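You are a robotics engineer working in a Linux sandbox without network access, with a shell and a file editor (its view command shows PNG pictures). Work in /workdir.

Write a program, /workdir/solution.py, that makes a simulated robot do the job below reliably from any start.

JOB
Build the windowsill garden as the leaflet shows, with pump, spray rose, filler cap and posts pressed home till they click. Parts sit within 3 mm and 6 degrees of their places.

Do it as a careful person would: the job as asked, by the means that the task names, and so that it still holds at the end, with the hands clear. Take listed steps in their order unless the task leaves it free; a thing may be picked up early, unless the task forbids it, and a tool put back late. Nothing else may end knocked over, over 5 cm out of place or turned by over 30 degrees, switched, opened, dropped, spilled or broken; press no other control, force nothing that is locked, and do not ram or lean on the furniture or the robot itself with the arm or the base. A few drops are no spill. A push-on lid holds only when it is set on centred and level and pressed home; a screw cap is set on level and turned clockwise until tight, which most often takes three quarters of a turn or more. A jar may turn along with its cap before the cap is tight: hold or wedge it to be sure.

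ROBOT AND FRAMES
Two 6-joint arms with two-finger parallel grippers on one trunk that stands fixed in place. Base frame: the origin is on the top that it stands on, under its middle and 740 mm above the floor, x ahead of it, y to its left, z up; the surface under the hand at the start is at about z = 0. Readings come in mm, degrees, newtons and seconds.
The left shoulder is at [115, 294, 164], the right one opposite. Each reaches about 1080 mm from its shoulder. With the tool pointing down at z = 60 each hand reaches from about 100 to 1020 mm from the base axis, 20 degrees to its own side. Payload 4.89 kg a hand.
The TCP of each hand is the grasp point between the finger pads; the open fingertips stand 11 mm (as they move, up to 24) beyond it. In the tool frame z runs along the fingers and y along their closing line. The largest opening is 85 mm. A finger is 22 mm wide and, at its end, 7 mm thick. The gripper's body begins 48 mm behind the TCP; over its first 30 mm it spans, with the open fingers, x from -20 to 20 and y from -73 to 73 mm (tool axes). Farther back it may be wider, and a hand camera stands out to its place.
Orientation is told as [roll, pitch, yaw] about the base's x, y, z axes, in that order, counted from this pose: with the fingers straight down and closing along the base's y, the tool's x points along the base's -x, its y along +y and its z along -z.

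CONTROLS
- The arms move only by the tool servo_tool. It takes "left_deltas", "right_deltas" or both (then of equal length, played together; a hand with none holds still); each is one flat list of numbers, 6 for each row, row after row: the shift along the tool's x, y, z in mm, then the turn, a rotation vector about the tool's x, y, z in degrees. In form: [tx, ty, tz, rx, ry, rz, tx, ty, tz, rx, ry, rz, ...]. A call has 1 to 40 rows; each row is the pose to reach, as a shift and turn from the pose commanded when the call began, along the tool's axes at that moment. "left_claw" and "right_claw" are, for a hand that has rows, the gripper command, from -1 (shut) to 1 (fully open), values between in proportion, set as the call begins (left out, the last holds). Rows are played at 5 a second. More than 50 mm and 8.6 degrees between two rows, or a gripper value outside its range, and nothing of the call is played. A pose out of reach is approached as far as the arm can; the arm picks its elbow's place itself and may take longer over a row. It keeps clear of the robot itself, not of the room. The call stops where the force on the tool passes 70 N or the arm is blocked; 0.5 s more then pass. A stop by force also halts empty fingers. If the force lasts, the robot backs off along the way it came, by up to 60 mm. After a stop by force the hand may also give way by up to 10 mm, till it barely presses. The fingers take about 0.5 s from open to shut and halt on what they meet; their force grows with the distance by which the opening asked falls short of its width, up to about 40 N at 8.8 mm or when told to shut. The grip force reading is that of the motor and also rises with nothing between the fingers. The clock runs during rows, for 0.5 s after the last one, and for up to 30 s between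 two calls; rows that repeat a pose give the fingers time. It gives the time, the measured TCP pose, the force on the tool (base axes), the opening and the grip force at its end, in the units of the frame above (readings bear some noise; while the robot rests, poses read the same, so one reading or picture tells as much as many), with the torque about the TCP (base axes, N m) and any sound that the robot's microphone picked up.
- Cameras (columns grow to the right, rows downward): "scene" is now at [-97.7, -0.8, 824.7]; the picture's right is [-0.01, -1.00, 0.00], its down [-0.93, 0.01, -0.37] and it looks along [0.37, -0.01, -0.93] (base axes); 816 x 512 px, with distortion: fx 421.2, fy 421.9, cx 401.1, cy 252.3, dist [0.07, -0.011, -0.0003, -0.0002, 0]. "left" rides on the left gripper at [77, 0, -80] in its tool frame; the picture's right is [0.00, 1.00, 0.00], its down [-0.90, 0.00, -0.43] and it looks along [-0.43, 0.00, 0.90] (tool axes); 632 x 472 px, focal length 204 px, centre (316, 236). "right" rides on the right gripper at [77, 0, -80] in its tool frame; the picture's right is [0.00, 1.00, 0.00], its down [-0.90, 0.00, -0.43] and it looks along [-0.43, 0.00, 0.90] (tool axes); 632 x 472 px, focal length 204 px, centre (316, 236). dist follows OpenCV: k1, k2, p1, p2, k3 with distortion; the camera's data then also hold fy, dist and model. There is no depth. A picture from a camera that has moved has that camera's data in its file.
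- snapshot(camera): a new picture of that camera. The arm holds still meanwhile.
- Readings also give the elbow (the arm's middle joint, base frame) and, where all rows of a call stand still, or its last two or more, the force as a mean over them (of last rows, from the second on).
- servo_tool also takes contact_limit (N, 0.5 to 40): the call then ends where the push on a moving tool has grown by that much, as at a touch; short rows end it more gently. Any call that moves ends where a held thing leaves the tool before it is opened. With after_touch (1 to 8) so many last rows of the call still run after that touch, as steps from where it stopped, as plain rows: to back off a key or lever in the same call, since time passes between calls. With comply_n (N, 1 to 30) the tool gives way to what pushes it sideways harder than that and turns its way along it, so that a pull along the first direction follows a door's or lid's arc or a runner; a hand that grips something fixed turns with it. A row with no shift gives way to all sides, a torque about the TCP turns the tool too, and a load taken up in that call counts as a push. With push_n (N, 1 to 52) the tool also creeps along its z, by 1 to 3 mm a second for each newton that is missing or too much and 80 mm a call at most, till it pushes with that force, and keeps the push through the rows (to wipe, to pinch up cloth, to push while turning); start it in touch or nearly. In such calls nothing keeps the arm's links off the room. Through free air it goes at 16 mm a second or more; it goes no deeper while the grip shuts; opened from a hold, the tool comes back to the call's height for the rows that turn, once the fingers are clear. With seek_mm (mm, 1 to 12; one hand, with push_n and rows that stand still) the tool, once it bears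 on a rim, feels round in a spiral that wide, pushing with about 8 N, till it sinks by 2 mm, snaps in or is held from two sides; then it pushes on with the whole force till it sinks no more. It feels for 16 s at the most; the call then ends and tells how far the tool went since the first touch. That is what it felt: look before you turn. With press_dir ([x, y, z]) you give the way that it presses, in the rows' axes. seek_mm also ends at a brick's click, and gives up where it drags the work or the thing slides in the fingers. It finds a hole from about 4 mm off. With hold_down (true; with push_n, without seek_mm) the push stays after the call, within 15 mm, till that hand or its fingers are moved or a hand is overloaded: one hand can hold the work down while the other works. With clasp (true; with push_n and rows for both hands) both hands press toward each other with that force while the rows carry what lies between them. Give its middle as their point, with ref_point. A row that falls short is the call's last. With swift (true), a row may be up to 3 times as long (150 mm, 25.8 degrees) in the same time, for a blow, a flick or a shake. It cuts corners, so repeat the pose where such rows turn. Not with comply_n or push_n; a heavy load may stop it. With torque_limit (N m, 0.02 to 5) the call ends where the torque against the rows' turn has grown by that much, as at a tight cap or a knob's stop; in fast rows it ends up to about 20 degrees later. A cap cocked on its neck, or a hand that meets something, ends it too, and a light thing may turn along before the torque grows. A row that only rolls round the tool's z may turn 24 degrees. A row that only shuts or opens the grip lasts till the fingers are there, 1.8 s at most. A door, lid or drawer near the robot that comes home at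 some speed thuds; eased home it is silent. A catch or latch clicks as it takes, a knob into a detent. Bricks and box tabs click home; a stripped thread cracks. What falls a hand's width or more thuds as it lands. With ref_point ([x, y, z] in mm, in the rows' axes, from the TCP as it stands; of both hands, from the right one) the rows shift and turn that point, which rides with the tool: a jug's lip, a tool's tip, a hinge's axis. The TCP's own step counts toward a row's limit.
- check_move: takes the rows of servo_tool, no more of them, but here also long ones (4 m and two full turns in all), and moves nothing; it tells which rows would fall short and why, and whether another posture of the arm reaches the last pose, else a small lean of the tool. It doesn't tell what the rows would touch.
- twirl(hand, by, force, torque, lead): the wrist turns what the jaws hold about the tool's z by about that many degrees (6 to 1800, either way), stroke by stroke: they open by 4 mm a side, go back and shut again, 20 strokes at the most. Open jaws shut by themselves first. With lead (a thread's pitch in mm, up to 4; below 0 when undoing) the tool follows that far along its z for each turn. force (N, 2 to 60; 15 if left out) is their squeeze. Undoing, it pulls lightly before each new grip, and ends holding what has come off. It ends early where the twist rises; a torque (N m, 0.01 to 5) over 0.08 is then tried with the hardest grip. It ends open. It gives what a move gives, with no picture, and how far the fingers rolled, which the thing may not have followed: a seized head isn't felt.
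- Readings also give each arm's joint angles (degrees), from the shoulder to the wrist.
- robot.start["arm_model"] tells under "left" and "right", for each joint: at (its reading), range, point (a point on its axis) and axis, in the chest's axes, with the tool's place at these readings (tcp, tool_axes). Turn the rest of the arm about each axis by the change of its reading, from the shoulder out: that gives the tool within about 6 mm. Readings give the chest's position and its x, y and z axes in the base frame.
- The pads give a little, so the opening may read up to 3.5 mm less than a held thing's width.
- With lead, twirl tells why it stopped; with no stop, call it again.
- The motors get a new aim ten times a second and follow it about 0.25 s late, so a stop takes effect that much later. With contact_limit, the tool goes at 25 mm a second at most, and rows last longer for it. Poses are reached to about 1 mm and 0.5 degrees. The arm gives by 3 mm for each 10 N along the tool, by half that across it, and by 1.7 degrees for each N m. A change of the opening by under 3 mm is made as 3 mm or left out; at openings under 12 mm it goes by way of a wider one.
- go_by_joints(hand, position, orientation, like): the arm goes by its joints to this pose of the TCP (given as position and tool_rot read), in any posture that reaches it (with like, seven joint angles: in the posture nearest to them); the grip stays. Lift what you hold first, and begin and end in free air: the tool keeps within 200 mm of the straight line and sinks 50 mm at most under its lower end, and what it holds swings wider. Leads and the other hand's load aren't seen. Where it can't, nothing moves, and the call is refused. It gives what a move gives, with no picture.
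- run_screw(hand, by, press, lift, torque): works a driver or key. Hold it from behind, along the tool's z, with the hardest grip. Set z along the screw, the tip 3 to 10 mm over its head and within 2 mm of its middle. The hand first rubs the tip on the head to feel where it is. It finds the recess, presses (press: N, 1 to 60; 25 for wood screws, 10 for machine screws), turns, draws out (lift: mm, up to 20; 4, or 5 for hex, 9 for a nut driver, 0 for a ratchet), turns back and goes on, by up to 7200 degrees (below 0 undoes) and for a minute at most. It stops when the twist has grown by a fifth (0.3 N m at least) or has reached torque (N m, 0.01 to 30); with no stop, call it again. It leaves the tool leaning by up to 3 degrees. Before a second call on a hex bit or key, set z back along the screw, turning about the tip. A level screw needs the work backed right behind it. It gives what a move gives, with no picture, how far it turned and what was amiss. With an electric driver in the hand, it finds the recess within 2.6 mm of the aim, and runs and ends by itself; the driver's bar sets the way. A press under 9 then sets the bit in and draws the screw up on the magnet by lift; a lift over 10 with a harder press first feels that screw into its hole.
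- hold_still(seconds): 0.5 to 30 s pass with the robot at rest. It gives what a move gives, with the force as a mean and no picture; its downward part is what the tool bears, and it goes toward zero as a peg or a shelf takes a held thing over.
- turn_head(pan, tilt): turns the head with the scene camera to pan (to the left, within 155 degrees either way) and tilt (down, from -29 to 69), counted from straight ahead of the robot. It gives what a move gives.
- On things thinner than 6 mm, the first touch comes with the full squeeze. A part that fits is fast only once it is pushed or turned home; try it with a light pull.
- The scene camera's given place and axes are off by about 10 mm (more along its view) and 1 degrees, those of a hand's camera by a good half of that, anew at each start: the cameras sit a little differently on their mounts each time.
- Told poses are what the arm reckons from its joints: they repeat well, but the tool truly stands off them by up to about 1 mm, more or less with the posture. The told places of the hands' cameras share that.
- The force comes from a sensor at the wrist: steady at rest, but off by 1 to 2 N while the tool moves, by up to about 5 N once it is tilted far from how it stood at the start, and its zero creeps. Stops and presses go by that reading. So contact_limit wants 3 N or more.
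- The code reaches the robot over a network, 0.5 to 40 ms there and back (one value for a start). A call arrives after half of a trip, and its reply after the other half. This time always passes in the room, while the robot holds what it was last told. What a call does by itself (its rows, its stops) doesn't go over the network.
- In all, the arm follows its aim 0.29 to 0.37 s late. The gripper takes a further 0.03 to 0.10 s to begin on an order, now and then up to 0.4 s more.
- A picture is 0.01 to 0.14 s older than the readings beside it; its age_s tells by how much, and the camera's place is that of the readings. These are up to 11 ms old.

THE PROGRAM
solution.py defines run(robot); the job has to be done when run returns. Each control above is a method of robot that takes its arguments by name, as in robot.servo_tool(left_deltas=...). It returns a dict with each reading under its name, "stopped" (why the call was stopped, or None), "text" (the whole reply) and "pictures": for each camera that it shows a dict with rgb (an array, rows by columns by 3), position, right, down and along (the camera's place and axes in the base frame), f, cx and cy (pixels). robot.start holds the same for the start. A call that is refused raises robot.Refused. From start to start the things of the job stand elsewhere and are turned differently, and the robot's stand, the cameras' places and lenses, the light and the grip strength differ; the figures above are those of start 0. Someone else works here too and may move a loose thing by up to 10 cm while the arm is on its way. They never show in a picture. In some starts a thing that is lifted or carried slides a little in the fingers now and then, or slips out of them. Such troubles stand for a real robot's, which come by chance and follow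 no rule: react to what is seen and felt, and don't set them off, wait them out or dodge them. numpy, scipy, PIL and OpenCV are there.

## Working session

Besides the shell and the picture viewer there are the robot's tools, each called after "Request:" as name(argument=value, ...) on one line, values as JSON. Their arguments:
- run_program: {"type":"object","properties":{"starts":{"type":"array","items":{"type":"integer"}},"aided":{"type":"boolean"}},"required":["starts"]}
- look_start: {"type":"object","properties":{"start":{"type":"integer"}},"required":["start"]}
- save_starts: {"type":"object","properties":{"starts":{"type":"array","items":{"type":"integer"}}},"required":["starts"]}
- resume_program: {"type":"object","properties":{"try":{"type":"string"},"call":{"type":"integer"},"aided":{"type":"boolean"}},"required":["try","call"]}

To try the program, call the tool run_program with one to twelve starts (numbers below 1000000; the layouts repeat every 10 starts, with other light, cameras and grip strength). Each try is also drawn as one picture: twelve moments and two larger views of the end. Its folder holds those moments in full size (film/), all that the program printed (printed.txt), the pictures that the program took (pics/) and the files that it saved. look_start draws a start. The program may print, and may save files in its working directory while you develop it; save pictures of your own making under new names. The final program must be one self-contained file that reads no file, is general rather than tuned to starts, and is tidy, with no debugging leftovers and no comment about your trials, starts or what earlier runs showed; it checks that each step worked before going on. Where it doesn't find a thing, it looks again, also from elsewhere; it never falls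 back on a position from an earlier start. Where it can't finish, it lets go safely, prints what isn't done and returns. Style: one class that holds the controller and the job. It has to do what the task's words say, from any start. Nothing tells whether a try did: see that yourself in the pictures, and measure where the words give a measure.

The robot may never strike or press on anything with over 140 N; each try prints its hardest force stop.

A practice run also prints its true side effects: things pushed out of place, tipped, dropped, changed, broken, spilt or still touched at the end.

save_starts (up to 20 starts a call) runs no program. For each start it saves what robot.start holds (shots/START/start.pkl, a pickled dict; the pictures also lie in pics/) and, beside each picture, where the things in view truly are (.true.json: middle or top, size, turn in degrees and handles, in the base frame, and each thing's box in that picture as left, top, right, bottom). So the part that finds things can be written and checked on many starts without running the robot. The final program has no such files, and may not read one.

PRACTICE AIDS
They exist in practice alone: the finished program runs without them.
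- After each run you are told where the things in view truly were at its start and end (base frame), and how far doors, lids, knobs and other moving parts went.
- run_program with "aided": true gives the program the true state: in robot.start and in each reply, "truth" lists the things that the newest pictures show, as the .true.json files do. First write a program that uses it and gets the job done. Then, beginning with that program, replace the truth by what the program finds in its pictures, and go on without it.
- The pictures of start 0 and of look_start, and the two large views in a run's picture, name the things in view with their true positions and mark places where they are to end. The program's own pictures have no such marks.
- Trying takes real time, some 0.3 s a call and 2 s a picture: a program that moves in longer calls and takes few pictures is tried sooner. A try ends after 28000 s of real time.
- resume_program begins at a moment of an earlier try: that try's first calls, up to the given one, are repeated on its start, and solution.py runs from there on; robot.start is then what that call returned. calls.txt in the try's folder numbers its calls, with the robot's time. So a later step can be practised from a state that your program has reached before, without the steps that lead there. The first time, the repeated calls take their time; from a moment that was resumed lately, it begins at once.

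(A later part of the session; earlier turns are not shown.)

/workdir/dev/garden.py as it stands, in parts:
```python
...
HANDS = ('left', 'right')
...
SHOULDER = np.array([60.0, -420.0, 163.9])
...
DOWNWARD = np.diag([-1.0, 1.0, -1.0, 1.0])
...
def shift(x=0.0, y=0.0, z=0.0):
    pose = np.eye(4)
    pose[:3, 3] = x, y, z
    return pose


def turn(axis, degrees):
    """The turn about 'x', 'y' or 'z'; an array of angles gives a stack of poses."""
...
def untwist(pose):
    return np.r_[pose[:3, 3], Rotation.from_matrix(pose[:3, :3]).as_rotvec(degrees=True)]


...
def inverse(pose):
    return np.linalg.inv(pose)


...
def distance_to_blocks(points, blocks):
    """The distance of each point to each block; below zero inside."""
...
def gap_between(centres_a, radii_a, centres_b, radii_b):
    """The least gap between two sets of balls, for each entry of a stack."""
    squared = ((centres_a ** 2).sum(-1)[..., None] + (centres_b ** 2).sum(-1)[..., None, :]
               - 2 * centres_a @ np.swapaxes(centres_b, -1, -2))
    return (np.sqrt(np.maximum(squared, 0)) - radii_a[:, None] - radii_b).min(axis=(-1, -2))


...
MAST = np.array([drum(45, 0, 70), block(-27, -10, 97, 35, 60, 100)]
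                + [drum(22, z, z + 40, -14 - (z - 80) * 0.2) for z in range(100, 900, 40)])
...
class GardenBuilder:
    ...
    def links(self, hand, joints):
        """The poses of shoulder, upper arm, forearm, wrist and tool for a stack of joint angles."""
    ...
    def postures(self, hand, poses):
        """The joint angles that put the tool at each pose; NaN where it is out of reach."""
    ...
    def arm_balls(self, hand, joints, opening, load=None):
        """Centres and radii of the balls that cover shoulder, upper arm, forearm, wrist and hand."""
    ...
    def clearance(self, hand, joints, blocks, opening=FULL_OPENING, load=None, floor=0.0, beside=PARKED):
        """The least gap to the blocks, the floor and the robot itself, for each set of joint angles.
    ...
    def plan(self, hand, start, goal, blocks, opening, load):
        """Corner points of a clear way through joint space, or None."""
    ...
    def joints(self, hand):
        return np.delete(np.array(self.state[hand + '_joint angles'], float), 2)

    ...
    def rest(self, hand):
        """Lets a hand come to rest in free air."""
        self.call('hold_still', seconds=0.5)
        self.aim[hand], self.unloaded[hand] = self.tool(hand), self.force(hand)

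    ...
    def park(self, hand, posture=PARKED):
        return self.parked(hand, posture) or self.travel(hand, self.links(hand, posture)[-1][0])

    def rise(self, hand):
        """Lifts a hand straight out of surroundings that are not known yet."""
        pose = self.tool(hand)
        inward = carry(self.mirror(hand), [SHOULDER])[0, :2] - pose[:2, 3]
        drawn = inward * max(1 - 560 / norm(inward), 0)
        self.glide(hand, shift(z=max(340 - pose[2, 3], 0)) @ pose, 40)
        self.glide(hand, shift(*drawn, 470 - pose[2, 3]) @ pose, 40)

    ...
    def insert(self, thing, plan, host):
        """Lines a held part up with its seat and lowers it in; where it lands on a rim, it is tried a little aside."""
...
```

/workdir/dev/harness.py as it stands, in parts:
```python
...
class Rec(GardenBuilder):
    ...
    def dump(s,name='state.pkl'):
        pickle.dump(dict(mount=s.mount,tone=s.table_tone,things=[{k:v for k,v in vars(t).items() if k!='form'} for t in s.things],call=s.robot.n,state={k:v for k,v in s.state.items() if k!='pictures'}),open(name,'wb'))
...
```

```bash
cd /workdir && cat src/70_handle* && cat dev/harness.py dev/brief.py dev/f.sh dev/build.sh solution.py
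```

```text
    # ------------------------------------------------------------------ taking and placing

    def look(self, hand):
        """A picture for the work at hand; older ones are dropped, as things may have moved since."""
        self.views = self.views[-2:]
        return self.snap(hand)

    def confirm(self, thing, views, least=0.42):
        """Fits a loose thing to fresh pictures, and counts it as lost if they don't show it."""
        pose, score = self.settle(views, thing.pose, thing.form, thing)
        if score < least:
            self.lose(thing)
            return False
        thing.pose = pose
        return True

    def check_around(self, view, target):
        """Makes sure of the small parts near a place, and looks for those that have gone missing."""
        for thing in list(self.things):
            if (thing.kind in SMALL_PARTS and thing.seat is None and thing is not self.carried
                    and 1 < norm(thing.pose[:2, 3] - target[:2]) < 150 and self.witnesses([view], thing.pose, thing.form, thing)):
                self.confirm(thing, [view])
        if self.ghosts:
            places = self.free_places(5, 6)
            self.find_small(places[norm(places[:, :2] - target[:2]) < 220], SMALL_PARTS, False)

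    def take(self, thing, plan):
        """Grips and lifts a thing; False if it is not where the plan has it."""
        hand, opening, to_tool = plan.hand, plan.width + PLAY, inverse(thing.pose) @ plan.tool
        if not (self.park(self.other(hand), plan.beside) and self.travel(hand, shift(z=HOVER) @ plan.tool)):
            return False
        self.set_opening(hand, opening)
        self.views = []
        above = self.look(hand)
        self.check_around(above, thing.pose[:3, 3])
        if not self.confirm(thing, [above]):
            return False
        tool = thing.pose @ to_tool
        if np.isinf(self.effort(hand, tool[None], opening, self.obstacles(thing), plan.beside)[0]):
            return False
        self.glide(hand, shift(z=HOVER - 10) @ tool)
        if self.glide(hand, tool, 5, contact_limit=4) or not self.confirm(thing, [above, self.look(hand)]):
            self.glide(hand, shift(z=HOVER) @ tool)
            return False
        plan.start, tool = thing.pose, thing.pose @ to_tool
        self.glide(hand, tool, 2)
        self.set_opening(hand, plan.width - SQUEEZE.get(thing.kind, 10))
        self.note_grip(thing, plan, self.look(hand))
        self.carried = thing
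        self.glide(hand, shift(z=12) @ tool, 4)
        self.glide(hand, shift(z=HOVER) @ tool, 15)
        return True

    def note_grip(self, thing, plan, view):
        """Measures how a part sits in the fingers that have just closed on it, and keeps how it looks there."""
        spread = 0.6, 0.3, 0, 0, 0, 0.4
        thing.pose = self.fit([view], view.tool @ plan.held, thing.form, spread, (3, 1.5), [thing], self.pads(view))[0]
        plan.held, plan.seen = inverse(view.tool) @ thing.pose, self.trace(view, thing)

    @staticmethod
    def pads(view):
        """The level frame between the fingertips whose y is their closing line."""
        x, y, z = carry(view.tool, [[0, 0, fingertip(view.opening) - 6]])[0]
        return flat_poses(x, y, np.degrees(np.arctan2(-view.tool[0, 1], view.tool[1, 1])), z)

    def check_grip(self, thing, plan, view):
        """Makes sure that a part is still held, and measures how far it has sunk or swung between the fingers."""
        if self.state[plan.hand + '_gripper_force'] < 3 or self.opening(plan.hand) < plan.width - 6:
            raise InterruptedError('the hand is empty')
        thing.pose, pads, screens = view.tool @ plan.held, self.pads(view), self.screens(view, thing)

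        def support(pose):
            return self.support([self.match_edges(view, pose, plan.seen, 1.5, screens)])

        # Only on a long, level part does the camera tell a swing from a slide.
        swing = 2.0 * (thing.kind in ('deck', 'bar'))
        guesses = [pads @ shift(z=-sunk) @ turn('y', angle) @ inverse(pads) @ thing.pose
                   for sunk in range(0, 15, 2) for angle in np.arange(-5 * swing, 5 * swing + 1)]
        slid, better = max((self.fit([view], pose, plan.seen, (0.3, 0.2, 2, 0, swing, 0.3), (3, 2, 1.5), [thing], pads)
                            for pose in sorted(guesses, key=support)[-3:]), key=lambda one: one[1])
        sunk = (carry(thing.pose, thing.form.skin) - carry(slid, thing.form.skin))[:, 2].max()
        if sunk > 2 and better > support(thing.pose) + 0.12:
            thing.pose, plan.held = slid, inverse(view.tool) @ slid

    def register(self, view):
        """Fits the garden so far to a picture, so that it stands where this arm reckons it from here."""
        base = self.base()
        pose, support = self.fit([view], base.pose, base.form, (2, 2, 1, 0, 0, 1), (4, 2.5, 1.5), [base])
        if support > 0.45:
            self.move_garden(pose)
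        return support > 0.45

    def line_up(self, thing, plan, host, seat):
        """The tool pose that puts a held part in its seat, by a fresh picture of both; None if the garden has moved."""
        view = self.look(plan.hand)
        self.check_grip(thing, plan, view)
        if not self.register(view):
            return None
        form, local = SimpleNamespace(**vars(host.form)), inverse(host.seat) @ seat
        form.edges = form.edges[norm(form.edges[:, :2] - local[:2, 3]) < 30]
        plan.end = self.fit([view], host.pose, form, (0.7, 0.7, 0, 0, 0, 0), (3, 1.5), [host])[0] @ local
        return plan.end @ inverse(plan.held)

    def carry_to(self, thing, plan):
        """Brings a held thing over the place it is to go."""
        load = np.c_[carry(plan.held, thing.form.skin), np.full(len(thing.form.skin), 2.0)]
        hovers = np.array([shift(z=height) @ plan.end @ inverse(plan.held) for height in range(25, 200, 5)])
        joints = self.postures(plan.hand, hovers)
        hovers, joints = hovers[np.isfinite(joints).all(1)], joints[np.isfinite(joints).all(1)]
        if not len(hovers):
            return False
        gaps = self.clearance(plan.hand, joints, self.obstacles(), plan.width, load, PART_HEIGHT, plan.beside)
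        return self.travel(plan.hand, hovers[np.minimum(gaps, TRAVEL_MARGIN + 2).argmax()], load)

    def lower(self, hand, tool, rim):
        """Lowers the hand toward a pose, slowly at the height of a rim and at the end; tells how high it bears."""
        start = (self.aim[hand] - tool)[2, 3]
        heights = np.r_[start:rim + 4:-4.0, rim + 3:rim - 3:-1.0, rim - 3:3:-3.0, min(3, rim - 3):-BEYOND:-1.0]
        self.glide(hand, shift(z=start) @ tool, 3)
        self.play(hand, [shift(z=height) @ tool for height in heights[heights <= start]], contact_limit=4)
        if self.state['stopped'] and self.load(hand)[2] < 2.5:
            self.glide(hand, shift(z=-2.2) @ self.aim[hand], 1.5)
        return (self.tool(hand) - tool)[2, 3]

    def press(self, hand, force, lowest):
        """Pushes down in short steps till something snaps in, or that force or height is reached."""
        for _ in range(20):
            if self.snapped() or self.load(hand)[2] > force or self.tool(hand)[2, 3] < lowest:
                break
            if self.glide(hand, shift(z=-2) @ self.aim[hand], 1.1):
                break
        return self.snapped()

    def snapped(self):
        return 'snap' in self.heard or 'click' in self.heard

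    def let_go(self, thing, plan):
        hand = plan.hand
        self.glide(hand, shift(z=max((self.tool(hand) - self.aim[hand])[2, 3] - 0.5, 0)) @ self.aim[hand], 3)
        thing.pose, self.carried = self.tool(hand) @ plan.held, None
        self.set_opening(hand, plan.width + RELEASE)
        self.glide(hand, shift(z=20) @ self.aim[hand], 7)
        self.glide(hand, shift(z=HOVER - 35) @ self.aim[hand])

    def set_down(self, thing, plan, anyway=False):
        """Sets a held thing down for a new grip, unless something is seen to be in the way."""
        view = self.look(plan.hand)
        self.check_around(view, plan.end[:3, 3])
        self.check_grip(thing, plan, view)
        tool = plan.end @ inverse(plan.held)
        if anyway or distance_to_blocks(carry(plan.end, thing.form.skin), self.solids(thing)).min() > 15:
            self.lower(plan.hand, tool, 8)
            self.let_go(thing, plan)
            thing.pose = shift(*(thing.pose - plan.end)[:2, 3]) @ plan.end

    def put_back(self, thing, plan):
        """Returns a held thing to where it was taken from."""
        self.glide(plan.hand, shift(z=ENTRY[thing.kind][0] + 20) @ self.aim[plan.hand], 8)
        plan.end = plan.start
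        if self.carry_to(thing, plan):
            self.set_down(thing, plan, True)

    def press_home(self, hand, thing):
        """Presses on the top of a seated part with the fingers shut; tells whether it snapped in."""
        top = carry(thing.pose, [thing.form.blocks[:, 7].max() * UP])[0]
        tools = shift(*top) @ turn('z', heading(self.aim[hand]) + np.arange(0, 360, 15)) @ DOWNWARD @ shift(z=-fingertip(0))
        costs = self.effort(hand, tools, 0, self.obstacles(thing), self.joints(self.other(hand)))
        tool = tools[(costs + norm(tools[:, :3, 0] - self.aim[hand][:3, 0])).argmin()]
        self.set_opening(hand, 0)
        if np.isinf(costs.min()) or not self.travel(hand, shift(z=70) @ tool):
            return False
        before = thing.pose
        self.register(self.look(hand))
        tool = thing.pose @ inverse(before) @ tool
        snapped = self.lower(hand, tool, 5) < 9 and self.press(hand, 52, tool[2, 3] - 5)
        self.glide(hand, shift(z=10) @ tool, 5)
        self.glide(hand, shift(z=70) @ tool)
        return snapped

    def verify(self, hand, thing, height):
        """Whether a picture shows a part down in its seat; it was let go that much higher."""
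        view = self.look(hand)
        self.register(view)
        fits = [self.fit([view], shift(z=z) @ thing.pose, thing.form, (0.7, 0.7, 0.5, 0, 0, 0), (2.5, 1.5), [thing])
                for z in np.arange(0, max(height, 1), 4)]
        pose, support = max(fits, key=lambda one: one[1])
        if support > fits[0][1] + 0.1:
            thing.pose = pose
            return False
        thing.pose = fits[0][0]
        return True

    def insert(self, thing, plan, host):
        """Lines a held part up with its seat and lowers it in; where it lands on a rim, it is tried a little aside."""
        hand, seat, (entry, slack) = plan.hand, inverse(self.tank.pose) @ plan.end, ENTRY[thing.kind]
        self.heard = ''
        for index, (x, y) in enumerate(PROBES[:1] * 2 + PROBES):
            tool = self.line_up(thing, plan, host, seat)
            if tool is None:
                self.put_back(thing, plan)
                self.seek_garden()
                return False
            if index < 2:
                self.glide(hand, shift(z=entry + (25, 7)[index]) @ tool, 5, contact_limit=5)
                continue
            height = self.lower(hand, shift(*(x * tool[:3, 0] + y * tool[:3, 1])[:2]) @ tool, entry)
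            if height < slack:
                break
            self.glide(hand, shift(z=max(entry - height, 0) + 6) @ self.tool(hand), 4)
        else:
            return False
        snapped = thing.kind in CLICKING and self.press(hand, 28, tool[2, 3] - 2.5)
        self.let_go(thing, plan)
        thing.seat, thing.pose = seat, plan.end
        if not (snapped or self.press_home(hand, thing) if thing.kind in CLICKING else self.verify(hand, thing, height)):
            thing.seat = None
        return thing.seat is not None

    def recover(self, hand):
        """After a part has left the fingers: counts it as lost below the hand, and lifts the hand clear."""
        thing, self.carried = self.carried, None
        thing.pose = shift(*self.tool(hand)[:2, 3]) @ turn('z', heading(thing.pose))
        self.lose(thing)
        self.glide(hand, shift(z=max(170 - self.tool(hand)[2, 3], 30)) @ self.aim[hand])
        self.set_opening(hand, FULL_OPENING)
        self.views = []

    def options(self, kind, seat, variety):
        """Plans, each with its thing, that take a part toward its seat or else move a neighbour out of its way."""
        loose = [thing for thing in self.all_of(kind) if thing.seat is None]
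        plans = [(self.choose(thing, seat, variety), thing) for thing in loose]
        if not any(plan for plan, _ in plans) and not self.missing(kind):
            plans = [(self.choose(other, None, variety), other) for other in self.things
                     if other.kind in SMALL_PARTS and other.seat is None
                     and any(0 < norm(other.pose[:2, 3] - thing.pose[:2, 3]) < 110 for thing in loose)]
        return [(plan, thing) for plan, thing in plans if plan]

    def install(self, kind, host_kind, place):
        """One step of the leaflet; tells whether it was done."""
        failures = 0
        for _ in range(14):
            seat = self.tank.pose @ shift(*place)
            host = min((thing for thing in self.all_of(host_kind) if thing.seat is not None),
                       key=lambda thing: norm(thing.pose[:3, 3] - seat[:3, 3]))
            options = self.options(kind, seat, failures)
            if not options:
                if not self.missing(kind) or failures > 8:
                    return False
                self.seek(kind)
                failures += 3 * self.missing(kind)
                continue
            plan, thing = min(options, key=lambda option: option[0].cost)
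            try:
                if self.take(thing, plan) and self.carry_to(thing, plan):
                    if not plan.seated:
                        self.set_down(thing, plan)
                    elif self.insert(thing, plan, host):
                        return True
                    failures += plan.seated
                else:
                    failures += 1
                if self.carried:
                    self.put_back(thing, plan)
            except InterruptedError:
                self.recover(plan.hand)
            if self.carried:
                return False
        return False

    def build(self):
        """Does the job, draws the hands back and prints what is left undone."""
        steps = list(STEPS)
        try:
            if self.survey():
                while steps and self.install(*steps[0]):
                    del steps[0]
            for hand in HANDS:
                self.park(hand)
        except self.robot.Refused as refusal:
            print('The robot refused a move:', refusal)
        print('Not done: ' + ', '.join(step[0] for step in steps) if steps else 'The garden is built.')
import sys, os; sys.path.insert(0,'/workdir/dev')
os.environ.setdefault('OMP_NUM_THREADS','1'); os.environ.setdefault('OPENBLAS_NUM_THREADS','1')
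import pickle, time, resource
from garden import *
import garden as G
cv2.setNumThreads(1)
class Counter:
    """counts robot calls and remembers the newest truth"""
    def __init__(s,robot): s._r=robot; s.n=0; s.truth=None; s.start=robot.start; s.Refused=robot.Refused; s.f=open('replies.txt','w')
    def __getattr__(s,name):
        f=getattr(s._r,name)
        def call(**k):
            s.n+=1; r=f(**k); s.truth=r.get('truth',s.truth)
            if name not in('snapshot',): print('#',s.n,name,{a:(b if not a.endswith('deltas') else (len(b)//6,b[-6:])) for a,b in k.items()},'\n',r.get('text'),file=s.f,flush=True)
            return r
        return call
class Rec(GardenBuilder):
    def __init__(s,robot):
        super().__init__(Counter(robot)); s.nviews=0; s.t0=time.time(); s.tag=''; s.logf=open('log.txt','w'); s.vf=open('views.seq','wb')
    def log(s,*a):
        print(f"[{s.robot.n} t{s.state['time']:.0f}]",*[np.round(x,2) if isinstance(x,(float,np.floating,np.ndarray)) else x for x in a],file=s.logf,flush=True)
    def snap(s,hand):
        v=super().snap(hand); v.truth=s.robot.truth; v.tag=s.tag; v.time=s.state['time']; v.index=s.nviews; v.call=s.robot.n; s.nviews+=1
        d=dict(vars(v)); d['maps']={}; d['rgb']=None; d['things']=[(t.kind,t.pose.copy()) for t in s.things]; d['mount']=dict(s.mount); pickle.dump(d,s.vf); s.vf.flush(); return v
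    def dump(s,name='state.pkl'):
        pickle.dump(dict(mount=s.mount,tone=s.table_tone,things=[{k:v for k,v in vars(t).items() if k!='form'} for t in s.things],call=s.robot.n,state={k:v for k,v in s.state.items() if k!='pictures'}),open(name,'wb'))
    def restore(s,path):
        d=pickle.load(open(path,'rb')); restore(s,d)
    def usage(s):
        u=resource.getrusage(resource.RUSAGE_SELF); return f"sim {s.state['time']:.0f}s real {time.time()-s.t0:.0f}s cpu {u.ru_utime:.0f}s mem {u.ru_maxrss//1024}MB calls {s.robot.n} pics {s.nviews}"
def restore(s,d):
    s.mount=d['mount']; s.table_tone=d['tone']; s.things=[SimpleNamespace(form=SHAPES[t['kind']],**t) for t in d['things']]
    s.tank=s.all_of('tank')[0]; s.table=s.all_of('table')[0]
def short(x):
    if isinstance(x,SimpleNamespace):
        if hasattr(x,'kind'): return f"<{x.kind} {x.pose[:3,3].round(1)}>"
        if hasattr(x,'rgb'): return f"v{getattr(x,'index','?')}"
        if hasattr(x,'held'): return f"[{x.hand} c{x.cost:.1f} {'seat' if x.seated else 'relay'} w{x.width} held{untwist(inverse(DOWNWARD)@x.held).round(1)} end{x.end[:3,3].round(0)}]"
        return 'ns'
    if isinstance(x,np.ndarray): return str(untwist(x).round(2)) if x.shape==(4,4) else (str(x.round(1)) if x.size<=6 else f'arr{x.shape}')
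    if isinstance(x,(float,np.floating)): return f'{x:.2f}'
    if isinstance(x,(list,tuple)): return '('+' '.join(short(y) for y in x[:6])+')'
    return str(x)
def traced(name):
    f=getattr(GardenBuilder,name)
    def w(s,*a,**k):
        d=s.depth=getattr(s,'depth',0)+1; old=s.tag; s.tag=name
        r='RAISED'
        try: r=f(s,*a,**k)
        finally: s.depth=d-1; s.tag=old; s.log('  '*d+name,*[short(x) for x in a],'->',short(r))
        return r
    setattr(Rec,name,w)
np.set_printoptions(suppress=True,linewidth=200)
for n in ('install take confirm note_grip register carry_to set_down insert hunt find_small look_at lose find_large find_workplace press press_home verify recover seek seek_garden put_back lower line_up').split():
    if hasattr(GardenBuilder,n): traced(n)
_fit=GardenBuilder.fit
def fit(s,views,pose,form,*a,**k):
    r=_fit(s,views,pose,form,*a,**k)
    if hasattr(form,'middle') and s.tag in('note_grip','register','insert','confirm','verify','line_up','seek_garden'):
        kind=[n for n in SHAPES if SHAPES[n] is form]; ax=a[3] if len(a)>3 else np.eye(4)
        d=ax[:3,:3].T@(carry(r[0],[form.middle])[0]-carry(pose,[form.middle])[0]); rot=ax[:3,:3].T@untwist(r[0]@inverse(pose))[3:]
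        s.log('  '*(s.depth+1)+'fit',*kind,short(views),'moved',d,rot,'sup',r[1])
    return r
Rec.fit=fit
def check_grip(s,thing,plan,view):
    before=view.tool@plan.held; GardenBuilder.check_grip(s,thing,plan,view); f=thing.form
    dm=s.pads(view)[:3,:3].T@(carry(thing.pose,[f.middle])-carry(before,[f.middle]))[0]
    sup=[s.support([s.match_edges(view,p,plan.seen,1.5,s.screens(view,thing))]) for p in(before,thing.pose)]
    s.log('  '*(s.depth+1)+'check_grip',short(view),np.array(sup))
    if norm(dm)>0.01: s.log('NOTE slid',dm.round(1),round(norm(untwist(thing.pose@inverse(before))[3:]),1))
Rec.check_grip=check_grip
_play=GardenBuilder.play
def play(s,hand,poses,opening=None,**o):
    r=_play(s,hand,poses,opening,**o); e=s.tool(hand)[:3,3]-poses[-1][:3,3]
    if r or o or opening is not None or norm(e)>1.5: s.log('  '*(getattr(s,'depth',0)+1)+'play',hand[0],len(poses),opening,o,'err',e,'F',s.load(hand),'gap',s.opening(hand),s.state[hand+'_gripper_force'],(r or '')[29:75] or r or '',s.state.get('heard') or '')
    return r
Rec.play=play
def job(robot,*a,**k):
    import traceback
    try: job_(robot,*a,**k)
    except Exception as e:
        traceback.print_exc(file=open('crash.txt','w')); print('CRASH',repr(e)[:150])
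def job_(robot,first=0,last=99,resume=None,cls=Rec):
    g=cls(robot)
    if resume: g.restore(resume)
    else:
        ok=g.survey(); print('survey',ok,g.usage(),[k for k in SHAPES if g.missing(k)])
    for k,step in list(enumerate(STEPS))[first:last]:
        g.dump(f'state{k}.pkl'); g.log('STEP',k,*step)
        if not g.install(*step): print('FAILED step',k,step); break
        for t in g.robot.truth or []:
            c=carry(inverse(g.tank.pose),[t['centre']])[0]
            if t['name'].split()[-1]==step[0] and norm(c[:2]-step[2][:2])<25: g.log('TRUTH',t['name'],c,t['foot_top_z'],'tilt',t['tilt'],'yaw',wrap(t['yaw']-heading(g.tank.pose)))
    for h in HANDS: g.park(h)
    g.dump(); print(g.usage())
import re,sys,glob
for r in sys.argv[1:]:
    p=r if '/' in r else sorted(glob.glob(f'/workdir/runs/{r}*'))[0]; out=[]; print('==',p.split('/')[-1])
    cur='survey'; F=sup=lastw=''
    for l in open(p+'/log.txt'):
        m=re.match(r'\[(\d+) t(\d+)\] +(\S+) ?(.*)',l)
        if not m: continue
        n,t,w,rest=m.groups(); res=rest.split('-> ')[-1].strip()
        if w=='play' and ' F [' in rest: F=round(float(rest.split(' F [')[1].split(']')[0].split()[2]))
        if w=='fit' and rest.split()[0] in cur.split(':')[0] and 'sup' in rest: sup=(sup if lastw=='fit' and sup else '') or rest.split('sup ')[1].strip()[1:]
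        lastw=w
        if w=='STEP': print(cur); cur=f'[{n} t{t}] '+' '.join(rest.split()[:2])+':'
        elif w=='take': cur+=' take'+re.search(r'\[(left|right) c([\d.]+) (\w)',rest).expand(r'(\1 \2\3)').replace('left','L').replace('right','R')+('' if res=='True' else '='+res)
        elif w=='lower': cur+=' '+res[:4]
        elif w=='press': cur+=' press'+rest.split()[1]+'='+res[0]+f'({F})'
        elif w=='verify': cur+=f' ver{sup}'+'=F'*(res!='True')
        elif w=='play' and 'snap' in rest: cur+=' SNAP'
        elif w=='play' and re.search('thud|crack|reach|blocked|left the|force on the tool passed',rest): cur+=' !'+re.search('thud|crack|reach|blocked|left the|passed',rest).group()
        elif w in('lose','recover','hunt','seek','seek_garden','put_back','find_large','find_workplace','mend','slide'): cur+=f' {w}'+(re.search(r'\w+',rest).group().join('()') if w in('lose','hunt','find_large') else '')+('' if res=='None' else '='+res[:1])
        elif w=='look_at': cur+='.' if res!='None' else '?'
        elif w in('insert','carry_to','feel_in') and res!='True': cur+=f' {w}={res}'
        elif w=='TRUTH': c=[float(x) for x in re.findall(r'-?[\d.]+',rest.split('[',1)[1])]; cur+=f' | {c[0]:.0f},{c[1]:.0f} z{c[3]:.0f}'+(f' tilt{c[5]}' if c[5] else '')
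        elif w=='NOTE': cur+=' <'+rest.strip()+'>'
    print(cur)
f () 
{ 
    awk -v a=$2 -v b=$3 '{n=substr($1,2)+0} n>=a&&n<=b' $1/log.txt | sed -E 's/\[(left|right) c[0-9.]+ (seat|relay) w[0-9.]+ (held[^]]*\]) end[^]]*\]\]/\3/; s/ +/ /g; s/-?0\. /0 /g' | cut -c1-${4:-190}
}
#!/bin/bash
cd /workdir; cat src/[0-9]*.py > dev/garden.py; python3 -m py_compile dev/garden.py; wc -l dev/garden.py
import sys; sys.path.insert(0,'/workdir/dev')
from harness import *
def run(robot): job(robot)
```

```bash
cd /workdir/runs && ls | tail -20 && grep -h -i -o ".\{0,120\}reach.\{0,200\}" 01[2-5]*/replies.txt | sed -E 's/[0-9]+(\.[0-9]+)?/N/g' | sort | uniq -c | sort -rn | head -12; python3 ../dev/brief.py 015_start21 015_start22 015_start24 015_start26
```

```text
008_start8
008_start9
009_start0
009_start1
009_start6
010_start0
010_start3
011_start3
012_start3
013_start0
013_start13
013_start5
014_start21
014_start22
014_start24
014_start26
015_start21
015_start22
015_start24
015_start26
      6 right hand out of reach, approached as far as the arm can: row N (row N: the arm would meet the other arm; short by N mm and N degrees)
      4 left hand out of reach, approached as far as the arm can: row N (row N: the arm would meet the robot's body; short by N mm and N degrees)
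      1 left hand out of reach, approached as far as the arm can: row N (row N: the arm would meet the other arm; short by N mm and N degrees)
== 015_start21
survey find_workplace=T find_large(holder)=<.......... find_large(bar)=<.... hunt(rose)
[73 t177] 0 pump: take(R 22.0r) <slid [ 0.2  0.1 -3.8] 0.1> -0.6 take(R 17.5r) -1.7 take(R 2.6s) 1.24 SNAP press28=T(25) | 0,0 z6
[156 t339] 1 rose: take(R 2.2s) 0.68 SNAP press28=T(9)
[187 t378] 2 deck: take(R 2.2s)=RAISED lose(deck) recover.. find_large(deck)=<. seek take(R 2.2s) <slid [ 0.2  0.1 -6.3] 0.0> -0.7 put_back... seek_garden insert=False take(R 3.1s) 0.00 put_back... seek_garden insert=False take(R 5.5s) <slid [-0.   0.6 -5.5] 0.2> -0.2 put_back... seek_garden insert=False take(R 6.2s) 0.10 put_back... seek_garden insert=False take(R 9.9s) 16.6 put_back... seek_garden insert=False take(R 8.6s) <slid [ 0.7 -0.3 -6.5] 0.2> 0.03 put_back... seek_garden insert=False take(R 11.6s) <slid [ 0.1  0.1 -2.8] 0.1> 0.45 put_back... seek_garden insert=False take(R 10.1s) <slid [-0.1  0.1 -4.8] 0.0> RAIS put_back=R insert=RAISED lose(deck) recover.. find_large(deck)=<. seek take(R 13.1s) 0.00 put_back... seek_garden insert=False take(R 13.6s)=RAISED lose(deck) recover.. find_large(deck)=<. seek
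== 015_start22
survey find_workplace=T find_large(holder)=<.......... find_large(bar)=<...... hunt(rose)
[83 t235] 0 pump: take(L 18.3r) 0.65 take(L 2.9s) 1.03 SNAP press28=T(21) | 1,0 z6
[143 t350] 1 rose: take(L 2.4s) 1.45 SNAP press28=T(10)
[174 t394] 2 deck: take(L 2.3s) -0.2 put_back... seek_garden insert=False take(R 3.8s) 0.00 put_back... seek_garden insert=False take(R 5.5s) 0.20 put_back... seek_garden insert=False take(L 5.0s) -0.3 put_back... seek_garden insert=False take(L 8.1s) -0.4 put_back... seek_garden insert=False take(L 8.4s) -0.1 put_back... seek_garden insert=False take(R 7.9s) -0.4 put_back... seek_garden insert=False take(L 9.4s) 1.08 put_back... seek_garden insert=False !reach !reach !reach take(L 10.0s)=False !reach take(R 9.5s) 0.20 put_back... seek_garden insert=False take(L 10.0s) -0.2 put_back... seek_garden insert=False take(L 14.0s) 0.13 put_back... seek_garden insert=False take(R 12.0s) -0.6 put_back... seek_garden insert=False take(L 14.4s) -0.4 put_back... seek_garden insert=False
== 015_start24
survey find_workplace=T find_large(holder)=<.......... find_large(bar)=<.. !reach !reach !reach...... hunt(rose)
[93 t253] 0 pump: take(L 21.9r) -0.0 !reach take(R 21.1r) carry_to=False -0.1 put_back take(R 22.1r) carry_to=False 0.69 put_back take(R 21.8r) 0.60 !reach take(L 5.2s) 0.61 SNAP press28=T(15) | -0,0 z6
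[234 t556] 1 rose: take(L 11.6r) 0.44 take(L 2.5s) 10.6 1.80 SNAP press28=T(16)
[298 t662] 2 deck: take(L 2.4s) -0.4 put_back... seek_garden insert=False take(L 3.7s) 0.10 put_back... seek_garden insert=False take(L 4.2s) 0.10 put_back... seek_garden insert=False take(R 6.0s) 0.20 put_back... seek_garden insert=False take(L 4.8s) -0.0 put_back... seek_garden insert=False take(L 6.2s) -0.1 put_back... seek_garden insert=False take(L 8.7s) 0.03 put_back... seek_garden insert=False take(L 8.3s) 0.20 put_back... seek_garden insert=False take(L 8.5s) 0.13 put_back... seek_garden insert=False take(L 7.3s) -0.2 put_back... seek_garden insert=False take(L 8.1s) 0.03 put_back... seek_garden insert=False take(L 12.6r) 0.10 take(L 17.3s) -0.7 put_back... seek_garden insert=False take(L 14.3s) -0.4 put_back... seek_garden insert=False
== 015_start26
survey find_workplace=T find_large(holder)=<............ find_large(bar)=<...... !reach. hunt(rose)
[97 t294] 0 pump: take(R 27.5r) <slid [-0.2  0.  -2.9] 0.1> 3.41 !reach take(L 18.4r) -2.3 take(L 3.1s) 3.35 0.69 press28=F(30) 1.12 SNAP press52=T(31) | -0,-0 z6
[206 t507] 1 rose: take(L 2.5s) 11.2 12.5 2.43 SNAP press28=T(9)
[249 t564] 2 deck: take(L 2.4s) 0.20 put_back... seek_garden insert=False take(L 3.5s) -0.5 put_back... seek_garden insert=False take(L 4.3s) -0.6 put_back... seek_garden insert=False take(R 6.6s) <slid [-0.  -0.1 -6.6] 0.1> -0.5 put_back... seek_garden insert=False take(L 4.8s) 0.00 put_back... seek_garden insert=False take(R 7.9s) 0.30 put_back.. !reach !reach !reach. seek_garden insert=False take(R 7.6s) -0.2 put_back... seek_garden insert=False take(R 9.4s) 0.10 put_back... seek_garden insert=False take(L 7.4s) -0.1 put_back... seek_garden insert=False take(L 10.5s) <slid [-0.1 -0.2 -2.4] 0.1> -0.3 put_back... seek_garden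 insert=False take(L 10.7s) <slid [-0.   0.5 -5.2] 0.1> -0.3 put_back... seek_garden insert=False take(L 11.9s) <slid [-0.5  0.4 -6.6] 0.1> 0.34 put_back... seek_garden insert=False take(L 9.0s) -0.2 put_back... seek_garden insert=False take(L 11.0s) 0.50 put_back... seek_garden insert=False
```

```bash
cd /workdir && cat dev/t23.py; cat dev/meas.py | head -80
```

```text
from meas import *
import re
def at(run,n):
    T=open(run_dir(run)+'/replies.txt').read().split('# '); t=[t for t in T if t.startswith(f'{n} ')][0]
    return {m[0]:eval(m[1]) for m in re.findall(r'^ ?((?:left|right)_[a-z_ ]+): ([\[\d-].*)$',t,re.M) if 'allow' not in m[0]}
def world(run,n):
    g,V=loadrun(run,only=lambda v:False); v=[v for v in V if v.call<=n][-1]; g.things=[NS(kind=k,pose=p,form=SHAPES[k],seat=None) for k,p in v.things]
    g.tank=g.all_of('tank')[0]; g.table=g.all_of('table')[0]; g.state=at(run,n); return g
if __name__=='__main__':
  for run,n,h in(('015_start24',69,'left'),('015_start26',472,'right')):
    g=world(run,n); q=g.joints(h); o=g.joints(g.other(h)); print(q,o,g.clearance(h,q,MAST,beside=o))
    B=g.arm_balls(h,q,85); O=g.arm_balls(g.other(h),o,85)
    print(np.array([[gap_between(*a,*b)[0] for b in B+O] for a in B[2:]]).round())
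  g=world('015_start24',136); thing=g.all_of('pump')[0]; g.carried=thing; held=DOWNWARD@twist([-12.6,0.1,-26.4,37.4,37.6,84.2]); h='right'
  load=np.c_[carry(held,thing.form.skin),np.full(48,2.)]; print(g.joints(h),g.clearance(h,g.joints(h),g.obstacles(),44,load,66,g.joints('left')),g.joints('left'))
  for yaw in range(0,360,30):
    J=g.postures(h,np.array([shift(z=z)@flat_poses(-329,43,yaw)@inverse(held) for z in(0,95)]))
    if np.isfinite(J).all(): print(yaw,J[1].round(),g.clearance(h,J,g.obstacles(),44,load,66,g.joints('left')).round())
import sys; sys.path.insert(0,'/workdir/dev')
import garden as G, numpy as np, pickle, cv2
from garden import *
NS=SimpleNamespace
def views_from_log(path,start):
    st=pickle.load(open(f'/workdir/shots/{start}/start.pkl','rb')); g=GardenBuilder(NS(start=st)); V=[]
    for l in pickle.load(open(path,'rb')):
        h=l['hand']; g.state=dict(st); g.state[h+'_position']=l['pos']; g.state[h+'_tool_rot']=l['rot']; g.state[h+'_joint angles']=l['q']
        V.append(g.make_view(h,l['pic']))
    return g,V
def draw(g,view,items,scale=3,pad=15,size=None,match=True):
    """crop around the items [(pose,form)] with the outline drawn"""
    ms=[g.match_edges(view,p,f,1.5) for p,f in items]; uv=np.concatenate([g.project(view,carry(p,m.edges[:,:3])) for (p,f),m in zip(items,ms)])
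    if len(uv)==0: uv=np.array([[316.,236]])
    lo=np.maximum(uv.min(0)-pad,0).astype(int); hi=np.minimum(uv.max(0)+pad,[632,472]).astype(int)
    if size: scale=min(size[0]/(hi-lo)[0],size[1]/(hi-lo)[1])
    im=cv2.resize(view.rgb[lo[1]:hi[1],lo[0]:hi[0],::-1],None,fx=scale,fy=scale,interpolation=cv2.INTER_CUBIC); im=((im/255.)**0.75*255).astype(np.uint8)
    w=np.concatenate([m.weight*np.exp(-0.5*m.offset**2) for m in ms])
    for a,b in zip(uv,w): cv2.circle(im,tuple((((a-lo+0.5)*scale-0.5)*8).astype(int)),10,(255,0,0) if b>0.5 else (0,0,255),-1,cv2.LINE_AA,3)
    im=im[::-1,::-1]
    if size:
        o=np.zeros((size[1],size[0],3),np.uint8); o[:im.shape[0],:im.shape[1]]=im[:size[1],:size[0]]; im=o
    return np.ascontiguousarray(im)
def sheet(ims,cols,path='/workdir/dev/m1.png'):
    ims=list(ims)
    while len(ims)%cols: ims.append(ims[0]*0)
    cv2.imwrite(path,np.vstack([np.hstack(ims[r:r+cols]) for r in range(0,len(ims),cols)]))
def joint(g,items,hands=(),reaches=(6,4,3,2,1.5,1.5),verbose=True):
    """items: dict(views, pose, make(dims)->form, dims, dsig, spread). Frees camera mounts of hands. dims are linearised numerically."""
    for reach in reaches:
        M=[]
        for it in items:
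            d=np.array(it['dims'],float); f=it['make'](*d)
            for v in it['views']:
                m=g.match_edges(v,it['pose'],f,reach)
                if len(m.points)==0: continue
                eye=carry(inverse(it['pose']),[g.camera(v)[:3,3]])[0]
                def allpts(ff):
                    ff=NS(**vars(ff)); ff.blocks=np.array([drum(1,-900,-899)]); return g.outline(ff,eye)[:,:3]
                A=allpts(f); idx=norm(m.points[:,None]-A[None]).argmin(1); D=[]
                for k in range(len(d)):
                    for eps in (1e-3,-1e-3):
                        e=d.copy(); e[k]+=eps; B=allpts(it['make'](*e))
                        if len(B)==len(A): break
                    D.append((B-A)[idx]/eps if len(B)==len(A) else 0*m.points)
                M.append((it,m,m.points.copy(),np.array(D).reshape(len(d),len(idx),3)))
        def unpack(x):
            k=0; mo={h:g.mount[h] for h in HANDS}; out={}
            for h in hands: mo[h]=g.mount[h]@twist(x[k:k+6]*[10,10,10,1,1,1]); k+=6
            for it in items:
                fr=shift(*it['pose'][:3,3]); n=len(it['dims'])
                out[id(it)]=(fr@twist(x[k:k+6]*it['spread'])@inverse(fr)@it['pose'],x[k+6:k+6+n]*it['dsig']); k+=6+n
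            return mo,out
        def res(x):
            mo,out=unpack(x); r=[x]
            for it,m,P,D in M:
                pose,dd=out[id(it)]; m.points=P+np.tensordot(dd,D,1); r.append(g.misfit(m,pose,m.view.told@mo[m.view.hand],0.3*reach))
            return np.concatenate(r)
        x=least_squares(res,np.zeros(6*len(hands)+sum(6+len(it['dims']) for it in items)),max_nfev=15).x
        mo,out=unpack(x); g.mount=mo
        for it in items: it['pose'],dd=out[id(it)]; it['dims']=np.array(it['dims'])+dd
    if verbose:
        for h in hands: print(h,untwist(g.mount[h]).round(2))
        for it in items: print(it['name'],it['pose'][:3,3].round(1),round(heading(it['pose']),2),np.round(it['dims'],2))
def load(path):
    d=pickle.load(open(path,'rb')); st=dict(d['state']); st['pictures']={}
    g=GardenBuilder(NS(start=st)); g.saved=d
    return g,d['views']
def truth(V):
    T={}
    for v in V:
        for t in (v.truth or []): T[(t['name'],round(t['centre'][0]/8),round(t['centre'][1]/8))]=t
    return list(T.values())
def ortho(g,V,frame,xr,yr,step,z=0,best=True):
    X,Y=np.meshgrid(np.arange(*xr,step),np.arange(*yr,step)[::-1]); P=carry(frame,np.c_[X.ravel(),Y.ravel(),np.full(X.size,z)]).reshape(X.shape+(3,))
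    acc=np.zeros(X.shape+(3,)); W=np.zeros(X.shape)
    for v in V:
        px=g.project(v,P); ok=g.uncovered(v,px); d=P-g.camera(v)[:3,3]; w=ok*(300/norm(d))**8
        acc+=g.sample(v.rgb,px)*w[...,None]; W+=w
    return ((acc/np.maximum(W,1e-12)[...,None]/255)**0.8*255).astype(np.uint8)[:,:,::-1].copy()
```

```bash
cd /workdir && export OMP_NUM_THREADS=1 && python3 dev/t23.py; cd runs; . ../dev/f.sh; f 015_start24 110 200 170 | grep -v "fit\|check_grip" | head -50
```

```text
[ -30.9  -41.7  140.4   81.2   84.3 -146.2] [-24.5 -24.9  79.9  55.   90.2 -24.6] [24.74805237]
[[ 163.  -56. -108.  -37.  108.  589.  410.  560.  700.  727.]
 [ 170.  145.  -37.  -88.  -68.  584.  522.  671.  691.  658.]
 [  31.   84.  108.  -68.  -86.  556.  558.  742.  761.  703.]]
[ 71.5   6.   69.7  77.7 104.1  86. ] [-24.6 -24.6  79.8  55.1  90.1 -24.8] [32.12153237]
[[ 327.  -56. -108.  -37.  104.  510.  265.  388.  338.  380.]
 [ 552.  269.  -37.  -88.  -68.  441.  112.  198.  186.  256.]
 [ 494.  358.  104.  -68.  -86.  245.   47.  182.  188.  225.]]
[90.4 34.6 80.5 87.5 56.7 46.7] [27.1083232] [-75.2 -24.8  79.9  55.1  90.1 -25.2]
0 [ 111.   45.   60.   60.   75. -166.] [-67. -52.]
60 [125.  49.  53.  57. 108. 163.] [-68.  27.]
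90 [131.  42.  69.  75. 124. 142.] [-68.  27.]
120 [135.  32.  91. 107. 136. 112.] [-68.  28.]
150 [135.  27. 111. 154. 136.  68.] [-68.  27.]
180 [129.  24. 124. 189. 118.  28.] [-67.  28.]
210 [116.  21. 132. 201.  87.  -3.] [-68.  28.]
240 [103.  19. 132. 188.  57. -36.] [-68.  26.]
270 [ 98.  18. 121. 148.  43. -79.] [-68. -30.]
300 [  99.   25.  101.  104.   46. -120.] [-68. -24.]
330 [ 104.   35.   79.   76.   59. -147.] [-68. -46.]
[110 t296] play l 62 None {} err [-0.67 2.83 0.92] F [-0.06 -0.36 -0.99] gap 44.0 43.6 
[110 t296] carry_to <pump [607.8 353.3 15.3]> held[-16.4 0 -15.1 69.2 69.4 69.4] -> True
[114 t306] play l 34 None {'contact_limit': 4} err [ 0.13 -0.47 3.92] F [0.26 0.05 0.88] gap 44.0 43.9 : the force on the tool changed by as much as 
[115 t307] play l 3 None {} err [-0.06 -0.19 2.46] F [1.06 0.85 6.18] gap 44.0 43.5 
[115 t307] lower left [-220.13 163.67 30.48 -55.33 171.29 0 ] 8 -> -0.08
[117 t309] play l 3 52.0 {} err [-0.16 -0.19 0.5 ] F [0.31 0.17 0.76] gap 52.8 0.1 
[119 t313] set_down <pump [-233.5 153.4 15.4]> held[-16.4 0 -15.1 69.2 69.4 69.4] -> None
[120 t322] play l 37 None {} err [-0.44 2.62 -0.12] F [ 0.36 -0.05 0.78] gap 52.8 0.0 
[122 t331] play r 33 None {} err [ 3.89 3.52 -0.51] F [0 0 0.] gap 85.1 0.2 out of reach 
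[124 t334] play r 3 58.0 {} err [-0.31 0.32 -0.51] F [-0.12 0.25 0.3 ] gap 58.1 0.0 
[126 t335] confirm <pump [-233.8 152.5 15.4]> (v30) -> True
[128 t340] play r 18 None {'contact_limit': 4} err [0.08 0.22 0.49] F [ 0.03 -0.73 0.77] gap 58.1 0.0 
[130 t342] confirm <pump [-233.7 152.4 15.4]> (v30 v31) -> True
[132 t344] play r 3 34 {} err [ 0.09 -0.52 -0.11] F [-0.02 0.26 -0.06] gap 44.0 44.0 
[134 t345] note_grip <pump [-233.5 151.9 15.2]> held[-12.6 0.1 -26.4 37.4 37.6 84.2] v32 -> None
[136 t349] take <pump [-233.5 151.9 15.2]> held[-12.6 0.1 -26.4 37.4 37.6 84.2] -> True
[136 t349] carry_to <pump [-233.5 151.9 15.2]> held[-12.6 0.1 -26.4 37.4 37.6 84.2] -> False
[138 t358] carry_to <pump [-233.5 151.9 15.2]> held[-12.6 0.1 -26.4 37.4 37.6 84.2] -> True
[142 t367] play r 34 None {'contact_limit': 4} err [-0.18 -0.41 3.99] F [-0.5 0.23 1.2 ] gap 44.0 44.3 ): the force on the tool changed by as much as 
[143 t369] play r 3 None {} err [-0.02 0.18 2.36] F [-0.7 -0.67 6.7 ] gap 44.0 44.4 
[143 t369] lower right [-211.62 168.11 26.61 42.48 -132.5 16.31] 8 -> -0.11
[145 t371] play r 3 52.0 {} err [-0.02 0.18 0.5 ] F [-0.3 0.25 0.52] gap 52.8 0.0 
[147 t374] set_down <pump [-233.9 152.2 15.4]> held[-12.6 0.1 -26.4 37.4 37.6 84.2] True -> None
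[147 t374] put_back <pump [-233.9 152.2 15.4]> held[-12.6 0.1 -26.4 37.4 37.6 84.2] -> None
[149 t383] play r 3 58.0 {} err [-0.27 0.4 0.19] F [-0.31 0.22 0.2 ] gap 58.1 0.0 
[151 t384] confirm <pump [-235.5 151.6 15.4]> (v34) -> True
[153 t390] play r 18 None {'contact_limit': 4} err [ 0.4 0.37 -0.51] F [ 0.91 -0.11 0.5 ] gap 58.1 0.2 
[155 t391] confirm <pump [-235.5 151.5 15.4]> (v34 v35) -> True
[157 t394] play r 3 34 {} err [-0.5 -0.96 0.69] F [ 0.26 0.35 -0.12] gap 44.0 46.0 
[159 t394] note_grip <pump [-236.1 150.3 16. ]> held[ 12.8 0.1 -26.6 37.5 -37.5 -84.2] v36 -> None
[161 t398] take <pump [-236.1 150.3 16. ]> held[ 12.8 0.1 -26.6 37.5 -37.5 -84.2] -> True
[161 t398] carry_to <pump [-236.1 150.3 16. ]> held[ 12.8 0.1 -26.6 37.5 -37.5 -84.2] -> False
[163 t407] carry_to <pump [-236.1 150.3 16. ]> held[ 12.8 0.1 -26.6 37.5 -37.5 -84.2] -> True
[167 t416] play r 34 None {'contact_limit': 4} err [-0.47 -0.41 4.79] F [0.38 0.13 1.42] gap 44.0 45.4 ): the force on the tool changed by as much as 
[168 t417] play r 3 None {} err [0.17 0.19 2.46] F [-0.42 -0.57 6.82] gap 44.0 45.1 
[168 t417] lower right [-213.13 167.31 26.61 150.14 47.31 -57.63] 8 -> 0.69
[170 t420] play r 3 52.0 {} err [0.27 0.09 0.6 ] F [0.05 0.16 0.92] gap 52.8 0.1 
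[172 t423] set_down <pump [-236. 151.1 15.4]> held[ 12.8 0.1 -26.6 37.5 -37.5 -84.2] True -> None
[172 t423] put_back <pump [-236. 151.1 15.4]> held[ 12.8 0.1 -26.6 37.5 -37.5 -84.2] -> None
[174 t432] play r 3 58.0 {} err [0.35 0.57 0.19] F [-0.32 0.42 0.89] gap 58.1 0.0 
[176 t434] confirm <pump [-234.2 152.1 15.4]> (v38) -> True
[178 t439] play r 19 None {'contact_limit': 4} err [-0.44 -0.55 0.09] F [-0.07 -0.07 -0.08] gap 57.6 0.1 
[180 t440] confirm <pump [-234.3 152. 15.4]> (v38 v39) -> True
[182 t443] play r 3 34 {} err [0.27 0.85 0.29] F [-0.11 -0.07 -0.13] gap 44.0 45.9 
[184 t444] note_grip <pump [-234.5 152.1 15.6]> held[-13.3 -0.2 -27.1 37.6 37.4 84.2] v40 -> None
[186 t447] take <pump [-234.5 152.1 15.6]> held[-13.3 -0.2 -27.1 37.6 37.4 84.2] -> True
[188 t463] carry_to <pump [-234.5 152.1 15.6]> held[-13.3 -0.2 -27.1 37.6 37.4 84.2] -> True
[192 t472] play r 34 None {'contact_limit': 4} err [-0.48 0.32 4.6 ] F [ 0.62 -0.49 1.16] gap 44.0 45.7 ): the force on the tool changed by as much as 
[193 t473] play r 3 None {} err [ 0.09 -0.2 2.49] F [1.62 0.11 5.86] gap 44.0 46.1 
[193 t473] lower right [-329.22 31.98 28. -98.87 98.77 43.89] 8 -> 0.60
```

```bash
cd /workdir && cat > /tmp/probe_cm.py <<'EOF'
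import sys; sys.path.insert(0,'/workdir/dev')
from harness import *
def run(robot):
    g=Rec(robot)
    for h in HANDS: g.rise(h)
    for h in HANDS: g.park(h)
    rng=np.random.default_rng(1); out=[]
    h='right'; g.rest(h); o=g.joints('left'); O=g.arm_balls('left',o,85)
    n=0
    while len(out)<420:
        mode=len(out)%3
        c=[SHOULDER[:2],SHOULDER[:2]*[1,-1],np.array([-20.,0])][mode]
        r=rng.uniform(90,330); a=rng.uniform(0,2*np.pi); z=rng.uniform(25,200) if rng.random()<0.7 else rng.uniform(200,500)
        P=shift(c[0]+r*np.cos(a),c[1]+r*np.sin(a),z)@turn('z',rng.uniform(0,360))@turn('y',rng.uniform(-45,45))@DOWNWARD
        q=g.postures(h,P)[0]
        if not np.isfinite(q).all(): continue
        B=g.arm_balls(h,q,85)
        own=np.array([gap_between(*B[i],*B[j])[0] for i,j in((4,2),(4,1),(4,0),(3,1),(3,0),(2,0))])
        oth=np.array([[gap_between(*a_,*b)[0] for b in O] for a_ in B[1:]])
        mast=np.array([(distance_to_blocks(c_[0][0],MAST).min(-1)-c_[1]).min() for c_ in B[1:]])
        m=[own.min(),oth.min(),mast.min()]
        if not(0<m[mode]<75) or min(m[k] for k in range(3) if k!=mode)<60: continue
        way=g.plan(h,g.joints(h),q,MAST,85,None) if g.clearance(h,q,MAST,beside=o)[0]>-40 else None
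        if way is None: continue
        J=np.concatenate([np.linspace(a_,b,max(2,36//(len(way)-1)))[1:] for a_,b in zip(way,way[1:])])[-39:]
        rows=np.array([untwist(inverse(g.aim[h])@p) for p in g.links(h,J)[-1]])
        try: t=robot.check_move(right_deltas=[float(x) for x in rows.ravel()])['text']
        except robot.Refused as e: t='REF '+str(e)
        out.append(dict(mode=mode,q=q,P=P,own=own,oth=oth,mast=mast,n=len(rows),text=t,J=J,o=o))
        pickle.dump(out,open('cm.pkl','wb'))
EOF
cp solution.py /tmp/solution_stub.py; cp /tmp/probe_cm.py solution.py; grep -h -A3 "check_move" runs/00*/printed.txt 2>/dev/null | head -20
```

```text
(no output)
```

Request:
run_program(starts=[0], aided=true)

```text
start 0: the program ran to its end; ended at 52 s after 427 calls; force stops 0; side effects: none; picture: runs/016_start0/film.png
truly, at the start (base frame, mm): planting deck middle [363.0, -183.0, 16.0], turned -127.0 degrees; slotted basket middle [300.0, 443.0, 23.0], turned -37.0 degrees; cress pod middle [511.0, 323.0, 32.0], turned 44.0 degrees; growing dome middle [233.0, 376.0, 22.0], turned 19.0 degrees; slotted basket middle [568.0, 579.0, 23.0], turned 11.0 degrees; cress pod middle [404.0, 333.0, 32.0], turned -10.0 degrees; growing dome middle [79.0, 174.0, 22.0], turned 120.0 degrees; slotted basket middle [589.0, 418.0, 23.0], turned 68.0 degrees; cress pod middle [178.0, 261.0, 32.0], turned 117.0 degrees; growing dome middle [72.0, 59.0, 22.0], turned -138.0 degrees; slotted basket middle [619.0, 327.0, 23.0], turned -3.0 degrees; cress pod middle [508.0, 205.0, 32.0], turned -52.0 degrees; growing dome middle [183.0, -126.0, 22.0], turned 21.0 degrees; dipstick middle [300.0, 268.0, 35.0], turned 13.0 degrees; lamp bar middle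 [-76.0, -142.0, 8.0], turned -48.0 degrees; small pump middle [484.0, 41.0, 16.0], turned -137.0 degrees
truly, at the end (base frame, mm): planting deck middle [363.0, -183.0, 16.0], turned -127.0 degrees; slotted basket middle [300.0, 443.0, 23.0], turned -37.0 degrees; cress pod middle [511.0, 323.0, 32.0], turned 44.0 degrees; growing dome middle [233.0, 376.0, 22.0], turned 19.0 degrees; slotted basket middle [568.0, 579.0, 23.0], turned 11.0 degrees; cress pod middle [404.0, 333.0, 32.0], turned -10.0 degrees; growing dome middle [79.0, 174.0, 22.0], turned 120.0 degrees; slotted basket middle [589.0, 418.0, 23.0], turned 68.0 degrees; cress pod middle [178.0, 261.0, 32.0], turned 117.0 degrees; growing dome middle [72.0, 59.0, 22.0], turned -138.0 degrees; slotted basket middle [619.0, 327.0, 23.0], turned -3.0 degrees; cress pod middle [508.0, 205.0, 32.0], turned -52.0 degrees; growing dome middle [183.0, -126.0, 22.0], turned 21.0 degrees; dipstick middle [300.0, 268.0, 35.0], turned 13.0 degrees; lamp bar middle [-76.0, -142.0, 8.0], turned -48.0 degrees; small pump middle [484.0, 41.0, 16.0], turned -137.0 degrees
```

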